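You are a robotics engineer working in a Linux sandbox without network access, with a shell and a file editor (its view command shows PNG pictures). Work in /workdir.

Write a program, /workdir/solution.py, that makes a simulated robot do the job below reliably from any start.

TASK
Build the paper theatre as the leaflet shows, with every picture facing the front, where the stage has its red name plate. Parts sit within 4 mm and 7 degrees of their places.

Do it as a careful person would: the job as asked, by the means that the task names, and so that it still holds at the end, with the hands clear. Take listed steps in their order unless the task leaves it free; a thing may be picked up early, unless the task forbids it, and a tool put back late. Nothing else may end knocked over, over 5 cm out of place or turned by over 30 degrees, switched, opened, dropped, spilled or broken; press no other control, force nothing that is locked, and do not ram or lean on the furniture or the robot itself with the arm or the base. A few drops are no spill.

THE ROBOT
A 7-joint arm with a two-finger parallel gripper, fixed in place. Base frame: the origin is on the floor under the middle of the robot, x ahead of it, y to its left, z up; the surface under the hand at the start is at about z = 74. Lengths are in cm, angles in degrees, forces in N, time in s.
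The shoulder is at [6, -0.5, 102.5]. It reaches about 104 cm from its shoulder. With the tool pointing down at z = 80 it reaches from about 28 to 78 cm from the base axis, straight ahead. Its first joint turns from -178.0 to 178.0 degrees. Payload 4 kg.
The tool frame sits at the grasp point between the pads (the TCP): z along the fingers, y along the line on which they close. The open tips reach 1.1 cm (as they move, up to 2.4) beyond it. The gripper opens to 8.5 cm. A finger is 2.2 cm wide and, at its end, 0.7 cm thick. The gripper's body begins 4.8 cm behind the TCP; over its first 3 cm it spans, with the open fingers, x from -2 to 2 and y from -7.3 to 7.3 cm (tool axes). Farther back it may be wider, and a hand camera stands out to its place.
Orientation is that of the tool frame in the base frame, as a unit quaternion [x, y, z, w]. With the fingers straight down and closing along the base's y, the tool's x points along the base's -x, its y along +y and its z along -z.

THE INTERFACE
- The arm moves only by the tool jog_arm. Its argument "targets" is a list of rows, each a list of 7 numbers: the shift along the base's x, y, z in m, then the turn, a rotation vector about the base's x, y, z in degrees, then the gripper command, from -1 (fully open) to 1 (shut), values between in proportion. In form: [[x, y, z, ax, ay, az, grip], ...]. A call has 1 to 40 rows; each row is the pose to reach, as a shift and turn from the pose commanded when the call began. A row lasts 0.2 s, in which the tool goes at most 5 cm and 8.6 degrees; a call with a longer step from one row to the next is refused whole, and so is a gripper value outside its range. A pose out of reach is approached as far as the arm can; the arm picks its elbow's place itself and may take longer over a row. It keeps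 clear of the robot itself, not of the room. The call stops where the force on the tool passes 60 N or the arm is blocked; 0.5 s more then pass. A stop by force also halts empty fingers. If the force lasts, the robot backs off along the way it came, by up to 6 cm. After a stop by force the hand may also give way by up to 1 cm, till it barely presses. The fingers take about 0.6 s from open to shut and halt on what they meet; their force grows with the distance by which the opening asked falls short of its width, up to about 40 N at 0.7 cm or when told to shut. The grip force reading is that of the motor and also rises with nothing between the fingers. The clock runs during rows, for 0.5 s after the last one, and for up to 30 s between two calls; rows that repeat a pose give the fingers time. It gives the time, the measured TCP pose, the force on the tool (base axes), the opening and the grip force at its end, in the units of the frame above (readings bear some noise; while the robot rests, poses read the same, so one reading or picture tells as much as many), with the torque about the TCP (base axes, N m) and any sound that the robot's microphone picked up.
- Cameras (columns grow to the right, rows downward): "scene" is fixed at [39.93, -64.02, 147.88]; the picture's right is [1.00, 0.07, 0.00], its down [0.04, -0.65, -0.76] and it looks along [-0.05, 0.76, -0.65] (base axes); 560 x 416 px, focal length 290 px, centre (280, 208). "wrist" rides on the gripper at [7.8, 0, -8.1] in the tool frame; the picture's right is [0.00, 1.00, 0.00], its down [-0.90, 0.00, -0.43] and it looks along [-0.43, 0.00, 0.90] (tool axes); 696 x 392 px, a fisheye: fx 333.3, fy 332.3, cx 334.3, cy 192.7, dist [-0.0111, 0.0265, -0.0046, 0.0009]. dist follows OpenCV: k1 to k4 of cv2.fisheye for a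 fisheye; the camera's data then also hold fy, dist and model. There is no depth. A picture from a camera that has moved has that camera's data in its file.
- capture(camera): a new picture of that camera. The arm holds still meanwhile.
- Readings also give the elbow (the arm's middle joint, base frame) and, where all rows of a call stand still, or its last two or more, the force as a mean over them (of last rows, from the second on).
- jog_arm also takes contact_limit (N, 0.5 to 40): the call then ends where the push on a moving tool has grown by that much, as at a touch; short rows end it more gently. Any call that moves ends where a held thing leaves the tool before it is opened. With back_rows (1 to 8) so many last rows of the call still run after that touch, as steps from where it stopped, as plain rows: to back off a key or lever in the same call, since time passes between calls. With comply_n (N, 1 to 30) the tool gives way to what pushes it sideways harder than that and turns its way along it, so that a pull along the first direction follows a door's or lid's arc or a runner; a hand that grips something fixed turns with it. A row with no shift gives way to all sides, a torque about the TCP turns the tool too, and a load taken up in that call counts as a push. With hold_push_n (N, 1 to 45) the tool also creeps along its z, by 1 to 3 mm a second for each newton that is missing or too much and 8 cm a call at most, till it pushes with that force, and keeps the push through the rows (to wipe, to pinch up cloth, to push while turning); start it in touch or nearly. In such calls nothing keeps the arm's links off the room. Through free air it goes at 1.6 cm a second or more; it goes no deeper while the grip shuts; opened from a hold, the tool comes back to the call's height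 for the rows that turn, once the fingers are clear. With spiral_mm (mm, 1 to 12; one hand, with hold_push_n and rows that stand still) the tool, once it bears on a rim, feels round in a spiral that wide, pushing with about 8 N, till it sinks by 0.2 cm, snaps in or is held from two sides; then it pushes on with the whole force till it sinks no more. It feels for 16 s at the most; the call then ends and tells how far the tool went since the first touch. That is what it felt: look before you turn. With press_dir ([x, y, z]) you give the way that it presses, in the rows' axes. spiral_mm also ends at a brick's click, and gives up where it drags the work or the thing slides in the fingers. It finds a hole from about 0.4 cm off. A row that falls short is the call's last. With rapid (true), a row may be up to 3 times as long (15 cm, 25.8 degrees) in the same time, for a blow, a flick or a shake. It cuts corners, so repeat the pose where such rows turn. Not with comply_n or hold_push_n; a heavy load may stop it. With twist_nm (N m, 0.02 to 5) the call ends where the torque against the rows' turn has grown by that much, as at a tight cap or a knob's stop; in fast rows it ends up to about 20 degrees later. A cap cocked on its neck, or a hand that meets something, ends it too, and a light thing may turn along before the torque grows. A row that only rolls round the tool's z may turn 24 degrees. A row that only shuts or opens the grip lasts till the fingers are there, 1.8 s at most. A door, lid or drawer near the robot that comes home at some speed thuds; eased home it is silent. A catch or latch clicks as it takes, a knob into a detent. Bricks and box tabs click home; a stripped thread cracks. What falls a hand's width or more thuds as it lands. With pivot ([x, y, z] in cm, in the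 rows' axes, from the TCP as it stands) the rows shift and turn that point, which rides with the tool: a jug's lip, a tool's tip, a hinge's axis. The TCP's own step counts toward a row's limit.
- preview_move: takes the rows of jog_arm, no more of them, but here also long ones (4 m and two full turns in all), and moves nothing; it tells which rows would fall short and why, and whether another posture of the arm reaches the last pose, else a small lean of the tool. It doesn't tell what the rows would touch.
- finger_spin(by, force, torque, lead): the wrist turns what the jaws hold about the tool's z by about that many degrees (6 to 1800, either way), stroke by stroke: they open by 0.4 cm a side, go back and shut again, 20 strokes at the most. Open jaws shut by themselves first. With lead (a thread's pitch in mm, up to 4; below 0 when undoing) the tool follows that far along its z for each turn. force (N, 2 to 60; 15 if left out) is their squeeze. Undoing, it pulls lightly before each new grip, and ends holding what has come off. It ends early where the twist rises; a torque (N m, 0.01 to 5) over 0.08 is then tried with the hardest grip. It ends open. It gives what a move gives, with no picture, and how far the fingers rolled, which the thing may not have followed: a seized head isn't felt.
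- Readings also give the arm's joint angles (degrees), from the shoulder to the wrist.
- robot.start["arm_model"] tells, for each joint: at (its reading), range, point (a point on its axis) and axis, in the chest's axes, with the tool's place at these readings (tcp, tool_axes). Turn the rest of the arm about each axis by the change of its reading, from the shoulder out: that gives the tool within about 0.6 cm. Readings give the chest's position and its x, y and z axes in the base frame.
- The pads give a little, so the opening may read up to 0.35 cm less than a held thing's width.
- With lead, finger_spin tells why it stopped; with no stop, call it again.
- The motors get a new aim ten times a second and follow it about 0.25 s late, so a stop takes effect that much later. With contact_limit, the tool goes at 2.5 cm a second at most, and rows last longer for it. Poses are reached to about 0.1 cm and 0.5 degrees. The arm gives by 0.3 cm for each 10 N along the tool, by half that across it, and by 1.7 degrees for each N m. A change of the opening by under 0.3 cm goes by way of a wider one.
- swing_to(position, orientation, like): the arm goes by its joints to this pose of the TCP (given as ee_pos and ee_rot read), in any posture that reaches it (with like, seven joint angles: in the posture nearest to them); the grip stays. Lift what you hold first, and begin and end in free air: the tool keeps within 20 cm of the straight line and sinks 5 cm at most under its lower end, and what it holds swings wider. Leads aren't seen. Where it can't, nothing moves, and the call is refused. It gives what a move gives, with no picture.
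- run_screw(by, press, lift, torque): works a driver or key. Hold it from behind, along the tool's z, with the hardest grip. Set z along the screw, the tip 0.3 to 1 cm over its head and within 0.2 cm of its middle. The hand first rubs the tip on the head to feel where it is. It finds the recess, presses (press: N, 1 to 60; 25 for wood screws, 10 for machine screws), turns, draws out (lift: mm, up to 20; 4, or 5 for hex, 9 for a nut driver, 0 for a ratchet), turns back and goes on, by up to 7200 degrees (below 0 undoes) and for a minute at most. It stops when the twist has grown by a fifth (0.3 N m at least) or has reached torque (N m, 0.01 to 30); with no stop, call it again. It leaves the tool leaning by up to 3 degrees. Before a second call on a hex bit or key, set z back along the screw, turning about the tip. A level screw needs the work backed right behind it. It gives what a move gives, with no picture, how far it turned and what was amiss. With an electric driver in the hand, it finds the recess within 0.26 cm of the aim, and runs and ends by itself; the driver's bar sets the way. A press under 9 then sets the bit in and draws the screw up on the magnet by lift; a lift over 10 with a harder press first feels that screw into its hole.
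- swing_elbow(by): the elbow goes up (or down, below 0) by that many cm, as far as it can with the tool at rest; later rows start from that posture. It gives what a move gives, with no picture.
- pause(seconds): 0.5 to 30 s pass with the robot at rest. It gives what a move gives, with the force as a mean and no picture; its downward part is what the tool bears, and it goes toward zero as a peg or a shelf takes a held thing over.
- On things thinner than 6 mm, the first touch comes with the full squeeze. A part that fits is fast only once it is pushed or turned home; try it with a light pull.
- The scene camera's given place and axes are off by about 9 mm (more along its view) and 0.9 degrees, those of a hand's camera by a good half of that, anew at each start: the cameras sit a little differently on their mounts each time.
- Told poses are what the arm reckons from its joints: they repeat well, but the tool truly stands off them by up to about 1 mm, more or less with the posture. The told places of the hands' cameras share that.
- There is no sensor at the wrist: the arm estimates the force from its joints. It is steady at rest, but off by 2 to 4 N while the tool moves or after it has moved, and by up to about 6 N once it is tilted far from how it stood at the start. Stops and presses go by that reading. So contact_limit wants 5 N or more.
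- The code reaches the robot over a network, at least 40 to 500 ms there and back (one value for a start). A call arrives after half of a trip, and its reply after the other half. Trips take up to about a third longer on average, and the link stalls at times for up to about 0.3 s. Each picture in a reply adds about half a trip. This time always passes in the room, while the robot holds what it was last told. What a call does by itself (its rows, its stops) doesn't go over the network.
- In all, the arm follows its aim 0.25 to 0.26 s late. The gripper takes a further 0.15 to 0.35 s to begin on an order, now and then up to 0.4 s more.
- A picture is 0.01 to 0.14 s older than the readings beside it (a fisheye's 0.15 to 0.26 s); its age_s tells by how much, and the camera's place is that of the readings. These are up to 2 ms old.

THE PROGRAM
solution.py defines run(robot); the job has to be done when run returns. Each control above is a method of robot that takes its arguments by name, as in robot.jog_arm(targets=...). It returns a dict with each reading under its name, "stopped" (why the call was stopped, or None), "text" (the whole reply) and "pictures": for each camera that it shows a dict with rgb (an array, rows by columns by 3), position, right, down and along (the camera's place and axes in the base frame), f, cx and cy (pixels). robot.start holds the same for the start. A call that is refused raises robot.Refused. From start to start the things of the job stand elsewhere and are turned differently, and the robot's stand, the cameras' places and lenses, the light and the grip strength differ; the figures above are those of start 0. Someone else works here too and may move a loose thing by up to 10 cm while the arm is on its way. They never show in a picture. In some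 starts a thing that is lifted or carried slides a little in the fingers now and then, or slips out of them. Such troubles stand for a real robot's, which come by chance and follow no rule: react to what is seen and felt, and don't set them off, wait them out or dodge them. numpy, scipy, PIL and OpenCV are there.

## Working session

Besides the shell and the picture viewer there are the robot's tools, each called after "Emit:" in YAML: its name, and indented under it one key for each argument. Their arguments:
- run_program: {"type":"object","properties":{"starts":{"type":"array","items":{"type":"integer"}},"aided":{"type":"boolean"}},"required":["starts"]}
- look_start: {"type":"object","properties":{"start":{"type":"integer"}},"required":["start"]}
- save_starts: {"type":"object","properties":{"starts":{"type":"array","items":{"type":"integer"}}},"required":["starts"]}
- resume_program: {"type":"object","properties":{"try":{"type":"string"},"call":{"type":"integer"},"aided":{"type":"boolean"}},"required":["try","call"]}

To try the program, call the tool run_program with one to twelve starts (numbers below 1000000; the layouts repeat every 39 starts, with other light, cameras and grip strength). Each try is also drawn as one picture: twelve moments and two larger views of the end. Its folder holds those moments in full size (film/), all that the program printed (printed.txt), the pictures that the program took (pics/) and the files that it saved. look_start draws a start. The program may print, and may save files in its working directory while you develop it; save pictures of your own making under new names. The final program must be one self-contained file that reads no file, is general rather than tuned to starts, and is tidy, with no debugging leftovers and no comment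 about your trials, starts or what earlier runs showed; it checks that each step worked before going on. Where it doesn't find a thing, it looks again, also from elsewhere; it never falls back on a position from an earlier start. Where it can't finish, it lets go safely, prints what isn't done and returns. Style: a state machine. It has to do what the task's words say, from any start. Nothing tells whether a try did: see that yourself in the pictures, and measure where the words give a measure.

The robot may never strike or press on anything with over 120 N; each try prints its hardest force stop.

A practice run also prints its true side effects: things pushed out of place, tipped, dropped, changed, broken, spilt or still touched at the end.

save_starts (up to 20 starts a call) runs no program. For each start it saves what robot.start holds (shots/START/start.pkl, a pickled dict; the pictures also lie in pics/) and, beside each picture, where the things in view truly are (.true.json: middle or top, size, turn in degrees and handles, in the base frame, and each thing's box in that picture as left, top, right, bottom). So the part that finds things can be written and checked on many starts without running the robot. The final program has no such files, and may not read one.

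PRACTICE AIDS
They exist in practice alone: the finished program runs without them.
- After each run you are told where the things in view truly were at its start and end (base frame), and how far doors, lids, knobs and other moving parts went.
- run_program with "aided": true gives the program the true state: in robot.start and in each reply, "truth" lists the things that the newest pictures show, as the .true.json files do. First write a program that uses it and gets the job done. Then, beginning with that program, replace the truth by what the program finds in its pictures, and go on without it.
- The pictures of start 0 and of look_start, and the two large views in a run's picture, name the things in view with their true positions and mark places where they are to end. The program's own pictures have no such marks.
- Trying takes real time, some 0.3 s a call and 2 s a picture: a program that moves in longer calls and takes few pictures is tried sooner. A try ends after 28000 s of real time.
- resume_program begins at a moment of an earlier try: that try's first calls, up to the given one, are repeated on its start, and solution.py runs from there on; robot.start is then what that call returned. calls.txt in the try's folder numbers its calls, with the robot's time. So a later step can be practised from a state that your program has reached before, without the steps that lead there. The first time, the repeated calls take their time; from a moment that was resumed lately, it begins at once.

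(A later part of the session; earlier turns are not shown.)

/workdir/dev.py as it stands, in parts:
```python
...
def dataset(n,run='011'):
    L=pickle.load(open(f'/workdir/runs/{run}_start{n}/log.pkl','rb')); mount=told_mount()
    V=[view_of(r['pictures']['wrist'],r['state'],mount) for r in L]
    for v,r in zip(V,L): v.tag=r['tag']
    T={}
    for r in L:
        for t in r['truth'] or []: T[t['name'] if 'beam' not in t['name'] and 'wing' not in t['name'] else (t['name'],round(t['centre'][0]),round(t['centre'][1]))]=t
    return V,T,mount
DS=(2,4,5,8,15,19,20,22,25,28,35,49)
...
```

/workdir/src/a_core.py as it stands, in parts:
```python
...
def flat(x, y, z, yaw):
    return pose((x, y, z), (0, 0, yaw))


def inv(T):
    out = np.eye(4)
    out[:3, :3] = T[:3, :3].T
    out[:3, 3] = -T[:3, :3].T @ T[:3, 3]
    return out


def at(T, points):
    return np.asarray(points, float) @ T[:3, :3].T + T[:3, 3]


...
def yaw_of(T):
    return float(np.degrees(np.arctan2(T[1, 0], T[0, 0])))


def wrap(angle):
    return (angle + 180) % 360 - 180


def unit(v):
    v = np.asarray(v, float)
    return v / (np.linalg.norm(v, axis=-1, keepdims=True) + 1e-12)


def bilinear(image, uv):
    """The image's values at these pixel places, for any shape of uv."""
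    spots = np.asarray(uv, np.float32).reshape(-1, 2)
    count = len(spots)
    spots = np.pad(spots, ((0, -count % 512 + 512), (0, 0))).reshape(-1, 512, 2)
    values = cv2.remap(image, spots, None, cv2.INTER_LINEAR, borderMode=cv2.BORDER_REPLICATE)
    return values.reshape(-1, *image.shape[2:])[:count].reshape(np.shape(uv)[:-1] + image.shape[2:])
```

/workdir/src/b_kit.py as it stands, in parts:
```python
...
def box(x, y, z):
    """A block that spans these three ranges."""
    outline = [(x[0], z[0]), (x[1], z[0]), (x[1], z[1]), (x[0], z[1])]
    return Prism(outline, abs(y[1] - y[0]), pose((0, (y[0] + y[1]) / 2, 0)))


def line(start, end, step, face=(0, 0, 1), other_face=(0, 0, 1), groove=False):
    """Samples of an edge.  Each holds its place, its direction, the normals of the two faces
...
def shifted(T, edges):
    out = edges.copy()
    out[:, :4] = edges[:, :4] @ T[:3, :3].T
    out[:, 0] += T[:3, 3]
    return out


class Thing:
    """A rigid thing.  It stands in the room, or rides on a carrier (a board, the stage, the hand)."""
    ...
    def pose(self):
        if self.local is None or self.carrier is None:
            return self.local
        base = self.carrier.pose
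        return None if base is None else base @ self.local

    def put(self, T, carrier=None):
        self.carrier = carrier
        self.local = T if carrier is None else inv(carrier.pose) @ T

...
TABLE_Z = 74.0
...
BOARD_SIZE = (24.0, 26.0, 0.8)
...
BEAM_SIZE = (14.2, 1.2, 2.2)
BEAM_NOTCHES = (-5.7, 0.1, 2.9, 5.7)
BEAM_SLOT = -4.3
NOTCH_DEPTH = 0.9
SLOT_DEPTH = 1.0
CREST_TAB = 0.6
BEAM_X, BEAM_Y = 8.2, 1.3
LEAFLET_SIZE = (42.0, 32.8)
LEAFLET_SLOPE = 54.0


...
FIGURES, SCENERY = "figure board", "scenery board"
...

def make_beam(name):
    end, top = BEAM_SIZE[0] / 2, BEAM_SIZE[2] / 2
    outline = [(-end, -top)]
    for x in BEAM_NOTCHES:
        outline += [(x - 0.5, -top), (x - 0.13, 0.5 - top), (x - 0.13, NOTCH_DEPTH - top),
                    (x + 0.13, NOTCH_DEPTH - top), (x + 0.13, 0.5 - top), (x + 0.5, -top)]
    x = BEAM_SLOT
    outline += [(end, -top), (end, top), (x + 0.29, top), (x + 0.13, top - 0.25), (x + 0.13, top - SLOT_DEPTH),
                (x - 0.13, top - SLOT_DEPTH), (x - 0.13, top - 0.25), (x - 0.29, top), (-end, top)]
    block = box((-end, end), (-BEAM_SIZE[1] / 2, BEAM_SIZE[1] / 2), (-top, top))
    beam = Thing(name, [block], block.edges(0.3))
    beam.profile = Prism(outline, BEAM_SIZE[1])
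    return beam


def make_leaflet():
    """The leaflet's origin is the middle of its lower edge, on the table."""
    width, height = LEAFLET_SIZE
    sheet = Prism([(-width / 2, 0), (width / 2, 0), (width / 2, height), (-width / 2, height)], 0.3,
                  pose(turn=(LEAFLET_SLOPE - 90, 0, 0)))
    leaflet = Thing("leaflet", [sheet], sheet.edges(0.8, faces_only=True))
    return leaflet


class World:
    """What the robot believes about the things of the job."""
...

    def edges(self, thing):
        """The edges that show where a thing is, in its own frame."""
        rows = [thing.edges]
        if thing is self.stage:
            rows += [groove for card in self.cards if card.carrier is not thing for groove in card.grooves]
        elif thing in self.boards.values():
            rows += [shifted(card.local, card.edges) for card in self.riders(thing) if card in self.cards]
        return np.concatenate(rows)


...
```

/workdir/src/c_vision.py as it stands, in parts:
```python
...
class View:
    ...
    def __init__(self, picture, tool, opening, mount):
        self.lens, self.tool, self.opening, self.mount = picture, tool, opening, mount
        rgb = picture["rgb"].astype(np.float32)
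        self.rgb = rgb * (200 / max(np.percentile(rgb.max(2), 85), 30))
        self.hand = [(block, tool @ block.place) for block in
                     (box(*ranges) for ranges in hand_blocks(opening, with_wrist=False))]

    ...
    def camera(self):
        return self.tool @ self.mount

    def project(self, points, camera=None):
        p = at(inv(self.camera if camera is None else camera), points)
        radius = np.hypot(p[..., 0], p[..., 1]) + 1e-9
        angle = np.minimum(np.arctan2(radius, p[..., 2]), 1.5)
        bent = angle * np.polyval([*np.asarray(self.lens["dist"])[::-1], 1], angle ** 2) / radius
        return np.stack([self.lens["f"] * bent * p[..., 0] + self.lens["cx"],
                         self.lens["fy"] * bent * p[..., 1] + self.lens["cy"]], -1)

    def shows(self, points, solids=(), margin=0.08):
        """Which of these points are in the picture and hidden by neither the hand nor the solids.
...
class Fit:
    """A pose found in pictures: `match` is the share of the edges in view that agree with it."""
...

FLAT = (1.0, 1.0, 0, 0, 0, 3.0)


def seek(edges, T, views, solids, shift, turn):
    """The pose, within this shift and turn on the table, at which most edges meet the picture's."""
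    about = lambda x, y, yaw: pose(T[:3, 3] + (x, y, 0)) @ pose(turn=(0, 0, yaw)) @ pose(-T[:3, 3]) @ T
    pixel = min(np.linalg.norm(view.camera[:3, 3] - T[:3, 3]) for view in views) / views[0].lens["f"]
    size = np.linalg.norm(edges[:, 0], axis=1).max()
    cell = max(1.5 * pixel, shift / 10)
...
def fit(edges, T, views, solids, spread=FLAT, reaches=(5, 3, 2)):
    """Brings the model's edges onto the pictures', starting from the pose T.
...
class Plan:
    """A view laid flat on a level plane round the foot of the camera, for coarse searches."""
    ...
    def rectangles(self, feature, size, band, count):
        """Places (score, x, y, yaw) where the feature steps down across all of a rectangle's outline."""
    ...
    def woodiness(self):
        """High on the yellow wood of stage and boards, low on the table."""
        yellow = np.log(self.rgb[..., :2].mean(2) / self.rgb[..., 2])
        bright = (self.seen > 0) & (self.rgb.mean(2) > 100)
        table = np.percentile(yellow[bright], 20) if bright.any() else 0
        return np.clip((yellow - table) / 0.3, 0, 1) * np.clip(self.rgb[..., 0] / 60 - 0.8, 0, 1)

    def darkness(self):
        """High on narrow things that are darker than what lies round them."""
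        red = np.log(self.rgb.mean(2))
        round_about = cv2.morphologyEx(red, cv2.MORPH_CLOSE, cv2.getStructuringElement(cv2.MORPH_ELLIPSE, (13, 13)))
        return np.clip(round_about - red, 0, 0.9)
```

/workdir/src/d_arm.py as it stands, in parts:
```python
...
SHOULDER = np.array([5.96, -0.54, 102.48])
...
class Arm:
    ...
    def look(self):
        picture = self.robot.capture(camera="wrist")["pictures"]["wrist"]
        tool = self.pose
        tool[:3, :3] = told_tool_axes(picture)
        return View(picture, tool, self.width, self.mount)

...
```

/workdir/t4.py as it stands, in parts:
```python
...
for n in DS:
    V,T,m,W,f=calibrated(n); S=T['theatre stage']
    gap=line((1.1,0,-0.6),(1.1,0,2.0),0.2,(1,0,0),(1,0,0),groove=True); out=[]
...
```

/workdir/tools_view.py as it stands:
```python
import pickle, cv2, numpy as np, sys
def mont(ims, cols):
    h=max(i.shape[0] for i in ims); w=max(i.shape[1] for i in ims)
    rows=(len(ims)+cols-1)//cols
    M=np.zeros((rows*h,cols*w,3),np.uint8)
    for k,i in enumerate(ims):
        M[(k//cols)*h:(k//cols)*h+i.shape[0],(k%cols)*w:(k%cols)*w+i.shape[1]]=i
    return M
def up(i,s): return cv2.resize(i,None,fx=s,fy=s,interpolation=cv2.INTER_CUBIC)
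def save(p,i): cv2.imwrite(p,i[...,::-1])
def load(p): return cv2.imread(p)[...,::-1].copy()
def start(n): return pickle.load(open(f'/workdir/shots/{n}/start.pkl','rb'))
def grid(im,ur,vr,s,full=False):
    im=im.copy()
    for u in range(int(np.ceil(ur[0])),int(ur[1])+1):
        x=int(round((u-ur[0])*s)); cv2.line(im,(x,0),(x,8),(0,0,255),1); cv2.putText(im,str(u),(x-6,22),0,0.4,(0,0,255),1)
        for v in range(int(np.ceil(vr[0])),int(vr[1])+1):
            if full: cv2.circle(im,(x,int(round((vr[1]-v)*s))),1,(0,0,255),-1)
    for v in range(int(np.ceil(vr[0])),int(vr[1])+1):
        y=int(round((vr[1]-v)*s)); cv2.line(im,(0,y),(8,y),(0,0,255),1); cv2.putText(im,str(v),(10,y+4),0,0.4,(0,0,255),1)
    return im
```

View /workdir/v/a.png

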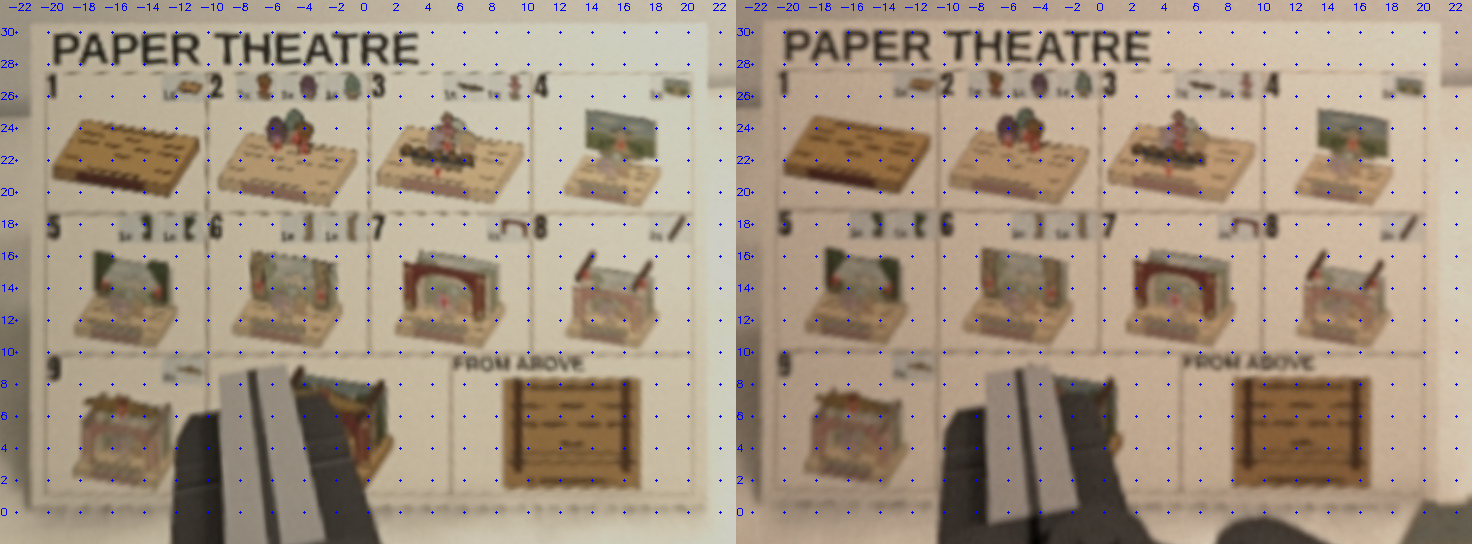

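```bash
cd /workdir && python3 - <<'E'
s=open('src/b_kit.py').read()
s=s.replace("NOTCH_DEPTH = 0.9\nSLOT_DEPTH = 1.0","NOTCH_DEPTH = 1.0\nSLOT_DEPTH = 0.85")
s=s.replace("LEAFLET_SIZE = (42.0, 32.8)\nLEAFLET_SLOPE = 54.0\n","""LEAFLET_SIZE = (42.0, 30.6)
LEAFLET_SLOPE = 60.0
LEAFLET_PICTURES = [(-15.2, 22.2, 4.4), (-5.1, 21.8, 4.2), (5.1, 21.8, 4.4), (15.4, 22.2, 2.8), (-15.2, 13.3, 2.8),
                    (-5.1, 13.4, 3.0), (5.1, 13.3, 3.2), (15.3, 13.0, 2.8), (-15.2, 4.7, 2.9), (-2.6, 4.8, 3.6),
                    (12.7, 5.0, 4.3)]
""")
a=s.index('def make_beam'); b=s.index('def make_leaflet')
s=s[:a]+'''def make_beam(name):
    end, side, top = np.array(BEAM_SIZE) / 2
    block = box((-end, end), (-side, side), (-top, top))
    beam = Thing(name, [block], block.edges(0.3))
    cuts = [(x, -1, NOTCH_DEPTH) for x in BEAM_NOTCHES] + [(BEAM_SLOT, 1, SLOT_DEPTH)]
    grooves = [line((x, y * side, z * (top - 0.3)), (x, y * side, z * (top - depth + 0.1)), 0.1, (0, y, 0), (0, y, 0), True)
               for x, z, depth in cuts for y in (-1, 1)]
    grooves += [line((x, 0.2 - side, z * (top - 0.1)), (x, side - 0.2, z * (top - 0.1)), 0.1, (0, 0, z), (0, 0, z), True)
                for x, z, depth in cuts]
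    beam.grooves, beam.slot = np.concatenate(grooves), grooves[-1]
    return beam


'''+s[b:]
s=s.replace('''    leaflet = Thing("leaflet", [sheet], sheet.edges(0.8, faces_only=True))
    return leaflet''','''    return Thing("leaflet", [sheet], sheet.edges(0.8, faces_only=True))''')
s=s.replace('''    def edges(self, thing):''','''    def hiders(self, thing):
        """A function that gives all solids as they would stand with this thing at a pose."""
        riders = self.riders(thing)
        others = self.solids(but=[thing, *riders])
        own = [(solid, solid.place) for solid in thing.solids]
        own += [(solid, rider.local @ solid.place) for rider in riders for solid in rider.solids]
        return lambda T: others + [(solid, T @ place) for solid, place in own]

    def edges(self, thing):''')
open('src/b_kit.py','w').write(s)
s=open('src/c_vision.py').read()
s=s.replace('''FLAT = (1.0, 1.0, 0, 0, 0, 3.0)
''','''FLAT = (1.0, 1.0, 0, 0, 0, 3.0)


def level_spread(T, rise=0.0, tilt=0.0):
    """Like FLAT, for a thing that lies on any of its faces and may be a little raised or tilted."""
    up = np.abs(T[2, :3]) > 0.75
    return np.concatenate([np.where(up, rise, 1.0), np.where(up, 3.0, tilt)])
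''')
open('src/c_vision.py','w').write(s)
E
cat > src/e_find.py <<'E'


# ------------------------------------------------------------------ finding things


def nearest(views, place, count):
    """The views that look most steeply and closely at a place."""
    place = np.array(place, float)[None]
    seeing = [view for view in views if view.shows(place, None)[0]]
    return sorted(seeing, key=lambda view: np.linalg.norm((view.camera[:3, 3] - place[0]) * (1, 1, 0.5)))[:count]


def distinct(places, apart, turn):
    """The best (score, x, y, yaw) of each cluster of places."""
    kept = []
    for place in sorted(places, reverse=True):
        if all(np.hypot(place[1] - other[1], place[2] - other[2]) > apart or
               abs(wrap(2 * (place[3] - other[3]))) > 2 * turn for other in kept):
            kept.append(place)
    return kept


def refit(world, thing, views, shift=0.0):
    """Where the stage or a board stands, if that is within about `shift` of where it is thought to be."""
    edges, solids, T = world.edges(thing), world.hiders(thing), thing.pose
    if shift:
        T = seek(edges, T, views, solids(T), shift, 4 * shift)
    return fit(edges, T, views, solids)


def find_slab(world, thing, views, together=2):
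    """Searches the views for the stage or a board.  `together` views are used to judge each place."""
    size = thing.solids[0].high - thing.solids[0].low
    edges, solids = world.edges(thing), world.hiders(thing)
    others = [other for other in (world.stage, *world.boards.values()) if other is not thing and other.pose is not None]
    places = []
    for view in views:
        plan = Plan(view, TABLE_Z + size[2])
        places += plan.rectangles(plan.woodiness(), size[:2], 1.6, 4)
    best = Fit(None)
    places = [p for p in distinct(places, 2.5, 12) if all(np.hypot(*(o.pose[:2, 3] - p[1:3])) > 15 for o in others)]
    for _, x, y, yaw in places[:8]:
        chosen = nearest(views, (x, y, TABLE_Z), together)
        for turn in range(0, 360, 90) if chosen else ():
            T = flat(x, y, TABLE_Z, yaw + turn)
            found = fit(edges, seek(edges, T, chosen, solids(T), 2.0, 6.0), chosen, solids, reaches=(4, 2))
            if found.count > 100 and found.match > best.match:
                best = found
    return best


def cut_contrast(beam, T, views, solids):
    """How much darker than the wood beside them the places of a beam's notches and slot look."""
    values = []
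    for view in views:
        cuts = shifted(T, beam.grooves)
        facing = (unit(view.camera[:3, 3] - cuts[:, 0]) * cuts[:, 2]).sum(1) > 0.35
        points = cuts[facing, 0] + 0.1 * cuts[facing, 2]
        points = cuts[facing, 0][view.shows(points, solids)]
        if len(points):
            row = np.log(view.colours(points[:, None] + np.arange(-0.7, 0.71, 0.1)[:, None] * T[:3, 0]) + 6)
            beside = np.median(row[:, [0, 1, -2, -1]], axis=1, keepdims=True)
            values.append(np.abs(row[:, 5:10] - beside).mean(2).max(1) - 0.25)
    return np.concatenate(values).sum() / (sum(map(len, values)) + 8) if values else 0.0


def brownness(beam, T, views, solids):
    """The share of a beam's upper face that looks like its dark, reddish wood."""
    points = at(T, [(x, 0, 0) for x in np.arange(-6.5, 6.6, 0.5)])
    points[:, 2] += np.abs(T[2, 1:3]) @ BEAM_SIZE[1:] / 2
    colours = [view.colours(points[seen]) / view.white for view in views if (seen := view.shows(points, solids)).any()]
    if not colours:
        return 0.0
    red, green, blue = np.log(np.concatenate(colours) + 0.02).T
    return float(np.mean((green < -0.45) & (red - green > 0.08) & (red - green > 0.55 * (green - blue))))


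def fit_beam(world, beam, x, y, yaw, views, shift):
    """The pose of a beam near this place, upright or on its side, on the table, a board or its rim."""
    solids, best = world.hiders(beam), Fit(None)
    ends = at(flat(x, y, 0, yaw), [(reach, 0, 0) for reach in np.linspace(-7, 7, 8)])
    raised = np.any([(np.abs(at(inv(board.pose), ends)[:, :2]) < np.array(BOARD_SIZE[:2]) / 2 + 0.3).all(1)
                     for board in world.boards.values() if board.pose is not None] + [ends[:, 2] > 1], axis=0)
    if raised.all() or not raised.any():
        lifts, leeway = [BOARD_SIZE[2] * raised[0]], (0, 0)
    else:
        lifts, leeway = [0, BOARD_SIZE[2] / 2, BOARD_SIZE[2]], (0.3, 4.0)
    for roll, height in ((0, BEAM_SIZE[2]), (90, BEAM_SIZE[1])):
        for lift in lifts:
            T = flat(x, y, TABLE_Z + lift + height / 2, yaw) @ pose(turn=(roll, 0, 0))
            T = seek(beam.edges, T, views, solids(T), shift, 6 * shift)
            found = fit(beam.edges, T, views, solids, level_spread(T, *(leeway if 0 < lift < BOARD_SIZE[2] else (0, 0))),
                        (5, 4, 3, 2))
            found.merit = found.match - 0.06 * (0 < lift < BOARD_SIZE[2])
            if found.count > 30 and found.merit > getattr(best, "merit", 0):
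                best = found
    if best.pose is not None:
        ways = [best.pose @ pose(turn=turn) for turn in ((0, 0, 0), (180, 0, 0), (0, 180, 0), (0, 0, 180))]
        contrasts = [cut_contrast(beam, T, views, solids(T)) for T in ways]
        best.pose, best.lead = ways[int(np.argmax(contrasts))], np.diff(np.sort(contrasts))[-1]
        best.brown = brownness(beam, best.pose, views, solids(best.pose))
    return best


def find_beam(world, beam, views):
    """Searches the views for a beam that is not the other one."""
    others = [other for other in world.beams if other is not beam and other.pose is not None]
    boards = list(world.boards.values())
    solids = world.solids(but=[beam, *boards])
    places = []
    for view in views:
        plan = Plan(view, TABLE_Z + 1.8, solids)
        places += plan.rectangles(plan.darkness(), (BEAM_SIZE[0], 1.7), 1.0, 5)
    best = Fit(None)
    for _, x, y, yaw in distinct(places, 1.6, 12)[:10]:
        chosen = nearest(views, (x, y, TABLE_Z + 1), 3)
        found = fit_beam(world, beam, x, y, yaw, chosen, 1.2) if chosen else Fit(None)
        if found.pose is not None and all(np.linalg.norm(o.pose[:3, 3] - found.pose[:3, 3]) > 1.2 for o in others):
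            found.match *= min(1.0, found.brown / 0.6)
            if found.match > best.match:
                best = found
    return best


def find_leaflet(world, views):
    """Searches behind the stage for the leaflet's rows of pictures."""
    sheet = world.leaflet.solids[0].place
    spots = at(sheet, [[(x + side * (half + 0.9), 0, z) for side in (-1, 1)] + [(x + side * half / 2, 0, z) for side in (-1, 1)]
                       for x, z, half in LEAFLET_PICTURES]).astype(np.float32)
    greys = [np.log(cv2.GaussianBlur(view.rgb.mean(2), (0, 0), 3) + 10) for view in views]
    heading = np.degrees(np.arctan2(*(world.stage.pose[1::-1, 3] - SHOULDER[1::-1])))
    best, score = flat(*world.stage.pose[:3, 3], heading - 90) @ pose((0, 26, 0)), 0
    for across, along, turn, step in ((27, 18, 48, 1.5), (2, 2, 4, 0.4)):
        shifts = np.stack(np.meshgrid(np.arange(-across, across + 0.1, step), np.arange(-along, along + 0.1, step), [0]), -1)
        shifts = at(best, shifts.reshape(-1, 3)).astype(np.float32)
        yaws, score = yaw_of(best) + np.arange(-turn, turn + 0.1, 2.5 * step), 0
        for yaw in yaws:
            points = shifts[:, None, None] + at(flat(0, 0, 0, yaw), spots)
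            contrast = np.zeros(points.shape[:2])
            for view, grey in zip(views, greys):
                values = bilinear(grey, view.project(points))
                seen = view.shows(points[:, :, 2:].mean(2).reshape(-1, 3), None).reshape(contrast.shape)
                contrast += seen * np.clip(values[..., :2].min(2) - values[..., 2:].max(2), -0.05, 0.2)
            totals = contrast.sum(1)
            if totals.max() > score:
                best, score = flat(*shifts[totals.argmax()], yaw), totals.max()
    return Fit(best, score / (0.2 * len(LEAFLET_PICTURES)))
E
python3 - <<'E'
s=open('/workdir/src/c_vision.py').read()
s=s.replace('''        self.hand = [(block''','''        pixels = self.rgb[::4, ::4].reshape(-1, 3)
        palest = pixels.min(1)
        self.white = pixels[palest >= np.percentile(palest, 92)].mean(0)
        self.hand = [(block''')
open('/workdir/src/c_vision.py','w').write(s)
E
cat > t6.py <<'E'
from dev import *
C=pickle.load(open('cal.pkl','rb'))
for n in map(int,sys.argv[1:]) if sys.argv[1:] else DS:
    V,T,m=dataset(n); W=World(); t=time.time(); S=V[1:4] if n!=28 else V[:4]
    def rep(name,f,tr):
        print('  %-14s match %.2f n %d'%(name,f.match,f.count),(f.pose[:2,3]-tr['centre'][:2]).round(1) if tr else f.pose[:2,3],round(wrap(yaw_of(f.pose)-tr['yaw']),1) if tr else yaw_of(f.pose),'t %.1f'%(time.time()-t))
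    print(n)
    f=find_slab(W,W.stage,S,1); rep('stage',f,T['theatre stage'])
    m[:]=C[n][0]; W.stage.put(C[n][1])
    for k in (SCENERY,FIGURES):
        f=find_slab(W,W.boards[k],S); rep(k,f,T.get(k)); W.boards[k].put(f.pose)
    f=find_leaflet(W,V[1:5]); W.leaflet.put(f.pose); f.pose=f.pose@pose((0,9.65,0)); rep('leaflet',f,T.get('leaflet'))
    B=[t for k,t in T.items() if 'beam' in k[0]]
    for b in W.beams:
        f=find_beam(W,b,S); tr=min(B,key=lambda t:np.linalg.norm(f.pose[:3,3]-t['centre'])); b.put(f.pose)
        print('  beam match %.2f n %d lead %.2f brown %.2f'%(f.match,f.count,f.lead,f.brown),(f.pose[:3,3]-tr['centre']).round(1),'yaw',round(wrap(yaw_of(f.pose)-tr['yaw']-90),1),'tilt',np.degrees(np.arccos(f.pose[2,2])).round(),tr['tilt'],'t %.1f'%(time.time()-t))
E
python3 t6.py
```

```text
2
  stage          match 0.81 n 182 [ 0.1 -0.1] 1.2 t 3.7
  scenery board  match 0.67 n 952 [-0.   0.2] 0.0 t 9.9
  figure board   match 0.66 n 812 [0.  0.1] -0.1 t 14.6
  leaflet        match 3.18 n 0 [ 0.3 -0.4] -1.4 t 15.5
  beam match 0.73 n 203 lead 0.05 brown 1.00 [-0.4  0.7 -0.5] yaw -1.1 tilt 0.0 11 t 22.6
  beam match 0.70 n 409 lead 0.04 brown 0.89 [-1.  -2.8  0.8] yaw 5.6 tilt 90.0 90 t 28.6
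4
  stage          match 0.77 n 246 [ 0.  -0.6] 0.0 t 4.0
  scenery board  match 0.58 n 939 [-0.2  0. ] -0.1 t 10.5
  figure board   match 0.63 n 919 [-0.1 -0.1] 0.0 t 15.0
  leaflet        match 2.81 n 0 [-0.8  0.1] -2.5 t 15.8
  beam match 0.80 n 454 lead 0.13 brown 0.99 [ 0.2 -0.3  0. ] yaw -0.4 tilt 0.0 0 t 23.7
  beam match 0.78 n 348 lead 0.21 brown 1.00 [ 0.  -0.1 -0. ] yaw 0.3 tilt 0.0 0 t 30.9
5
  stage          match 0.42 n 294 [  9.2 -28. ] -170.1 t 3.6
  scenery board  match 0.69 n 849 [0.1 0.1] -0.5 t 10.2
  figure board   match 0.28 n 691 [6.3 0.9] -0.6 t 14.8
  leaflet        match 3.24 n 0 [ 0.5 -0.5] -0.2 t 15.7
  beam match 0.86 n 416 lead 0.74 brown 1.00 [ 0.2 -0.   0. ] yaw -0.0 tilt 0.0 0 t 20.2
  beam match 0.75 n 412 lead 0.23 brown 0.96 [0.1 1.2 0. ] yaw -179.8 tilt 180.0 0 t 24.4
8
  stage          match 0.47 n 294 [ 0.4 -0.5] 0.3 t 2.9
  scenery board  match 0.66 n 1307 [ 0.1 -0. ] -0.0 t 7.4
  figure board   match 0.65 n 966 [-0.  0.] -0.6 t 10.9
  leaflet        match 2.80 n 0 [ 0.4 -0.4] 0.7 t 11.5
  beam match 0.88 n 511 lead 0.09 brown 1.00 [ 0.  -0.1  0. ] yaw 0.0 tilt 0.0 0 t 15.4
  beam match 0.74 n 511 lead 0.00 brown 0.94 [-0.1 -1.8  0. ] yaw -179.9 tilt 180.0 0 t 19.7
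15
  stage          match 0.79 n 250 [-0.3  0.1] -0.0 t 3.0
  scenery board  match 0.56 n 1065 [-0.3 -0. ] -0.1 t 8.3
  figure board   match 0.71 n 934 [ 0.  -0.1] 0.4 t 12.8
  leaflet        match 3.23 n 0 [ 0.1 -0.5] 3.0 t 13.6
  beam match 0.76 n 481 lead 0.10 brown 1.00 [-0.  -0.1  0. ] yaw 157.8 tilt 90.0 90 t 19.1
  beam match 0.74 n 313 lead 0.29 brown 1.00 [ 0. -0.  0.] yaw 0.3 tilt 0.0 0 t 23.5
19
  stage          match 0.87 n 262 [0.8 0.6] -0.3 t 2.8
  scenery board  match 0.36 n 1038 [-0.1 50.9] 0.1 t 7.6
  figure board   match 0.47 n 529 [ -0.1 -52.9] -0.1 t 11.2
  leaflet        match 3.16 n 0 [0.2 0.1] -3.3 t 11.8
  beam match 0.75 n 390 lead 0.15 brown 1.00 [ 0.  -0.2  0. ] yaw 0.3 tilt 0.0 0 t 18.0
  beam match 0.66 n 318 lead 0.08 brown 0.89 [2.5 1.6 0. ] yaw 179.6 tilt 0.0 0 t 24.0
20
  stage          match 0.68 n 294 [-0.  0.] -0.2 t 3.4
  scenery board  match 0.64 n 939 [-0.1  0. ] 0.4 t 9.1
  figure board   match 0.75 n 902 [0.  0.1] 0.1 t 13.1
  leaflet        match 2.97 n 0 [-0.8  0.2] 3.3 t 13.7
  beam match 0.83 n 414 lead 0.24 brown 1.00 [-0.   0.2 -0. ] yaw -0.1 tilt 0.0 0 t 20.3
  beam match 0.76 n 285 lead 0.02 brown 1.00 [-0.1  0.  -0.6] yaw 179.8 tilt nan 11 t 26.9
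22
  stage          match 0.85 n 249 [-0.1 -0.5] -0.5 t 3.1
  scenery board  match 0.67 n 979 [ 0. -0.] 0.3 t 7.8
  figure board   match 0.70 n 919 [-0.   0.1] -0.3 t 11.4
  leaflet        match 2.97 n 0 [ 0.6 -0.3] 1.9 t 12.2
  beam match 0.84 n 428 lead 0.24 brown 1.00 [ 0.1  0.1 -0. ] yaw -0.4 tilt 0.0 0 t 16.8
  beam match 0.81 n 480 lead 0.20 brown 1.00 [ 0.1  0.1 -0. ] yaw -0.4 tilt 0.0 0 t 21.8
25
  stage          match 0.90 n 225 [ 0.8 -0.1] -0.1 t 3.2
  scenery board  match 0.68 n 792 [-0.1  0. ] -0.2 t 8.0
  figure board   match 0.75 n 757 [0.  0.1] -0.2 t 11.7
  leaflet        match 3.19 n 0 [ 0.4 -0.5] 1.6 t 12.2
  beam match 0.43 n 249 lead 0.04 brown 0.51 [20.2  6.7 -0. ] yaw 63.5 tilt 0.0 0 t 17.0
  beam match 0.25 n 229 lead 0.01 brown 0.44 [10.  -0.5  0. ] yaw 20.4 tilt 90.0 90 t 22.0
28
  stage          match 0.43 n 259 [ 25.6 -15.9] 179.9 t 4.8
  scenery board  match 0.68 n 1118 [ 0.  -0.1] -0.1 t 10.5
  figure board   match 0.69 n 653 [0.1 0. ] 0.4 t 14.8
  leaflet        match 2.11 n 0 [-0.7 -1.7] -3.4 t 15.5
  beam match 0.88 n 386 lead 0.35 brown 1.00 [0.1 0.  0. ] yaw -0.1 tilt 0.0 0 t 22.1
  beam match 0.87 n 414 lead 0.28 brown 1.00 [ 0. -0.  0.] yaw -0.3 tilt 0.0 0 t 27.6
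35
  stage          match 0.88 n 208 [0.5 0.1] -0.5 t 2.7
  scenery board  match 0.69 n 687 [0.1 0. ] 0.1 t 7.2
  figure board   match 0.72 n 776 [0.1 0. ] 0.3 t 10.8
  leaflet        match 3.49 n 0 [ 0.2 -0.6] 1.8 t 11.4
  beam match 0.74 n 177 lead 0.01 brown 1.00 [-1.   0.1 -0. ] yaw 179.7 tilt 180.0 0 t 16.4
  beam match 0.64 n 285 lead 0.03 brown 0.75 [15.   3.7 -0. ] yaw -90.2 tilt 0.0 0 t 22.2
49
  stage          match 0.47 n 291 [ 0.6 -0.8] -0.1 t 2.8
  scenery board  match 0.61 n 836 [-0.2 -0.1] -0.4 t 8.2
  figure board   match 0.79 n 935 [-0. -0.] -0.0 t 12.2
  leaflet        match 2.60 n 0 [89.638 16.858] -85.39093887660938 t 12.8
  beam match 0.82 n 414 lead 0.16 brown 1.00 [ 0.   0.1 -0. ] yaw -0.5 tilt 0.0 0 t 17.5
  beam match 0.75 n 288 lead 0.06 brown 1.00 [-0. -0.  0.] yaw 2.9 tilt 90.0 90 t 21.6/workdir/t6.py:16: RuntimeWarning: invalid value encountered in arccos
  print('  beam match %.2f n %d lead %.2f brown %.2f'%(f.match,f.count,f.lead,f.brown),(f.pose[:3,3]-tr['centre']).round(1),'yaw',round(wrap(yaw_of(f.pose)-tr['yaw']-90),1),'tilt',np.degrees(np.arccos(f.pose[2,2])).round(),tr['tilt'],'t %.1f'%(time.time()-t))
```

```bash
cd /workdir; python3 - <<'E'
from dev import *
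C=pickle.load(open('cal.pkl','rb'))
ims=[]
for n,i in ((25,2),(35,2),(19,1),(5,2)):
    V,T,m=dataset(n); m[:]=C[n][0]
    p=Plan(V[i],75.5)
    c=lambda x:up(np.clip(x,0,255).astype(np.uint8)[60:250,70:230],2.2)
    g=lambda f:np.repeat((f*p.seen*255)[...,None],3,2)
    l=np.log(p.rgb/V[i].white+.02); r,gr,b=l.transpose(2,0,1)
    brown=np.clip((-gr-.3)/.4,0,1)*np.clip((r-gr-0.4*(gr-b))/.12,0,1)
    ims+=[c(p.rgb*(p.seen[...,None]*.6+.4)),c(g(p.woodiness())),c(g(p.darkness())),c(g(brown))]
save('v/a.png',mont(ims,4))
E
```

```text
(no output)
```

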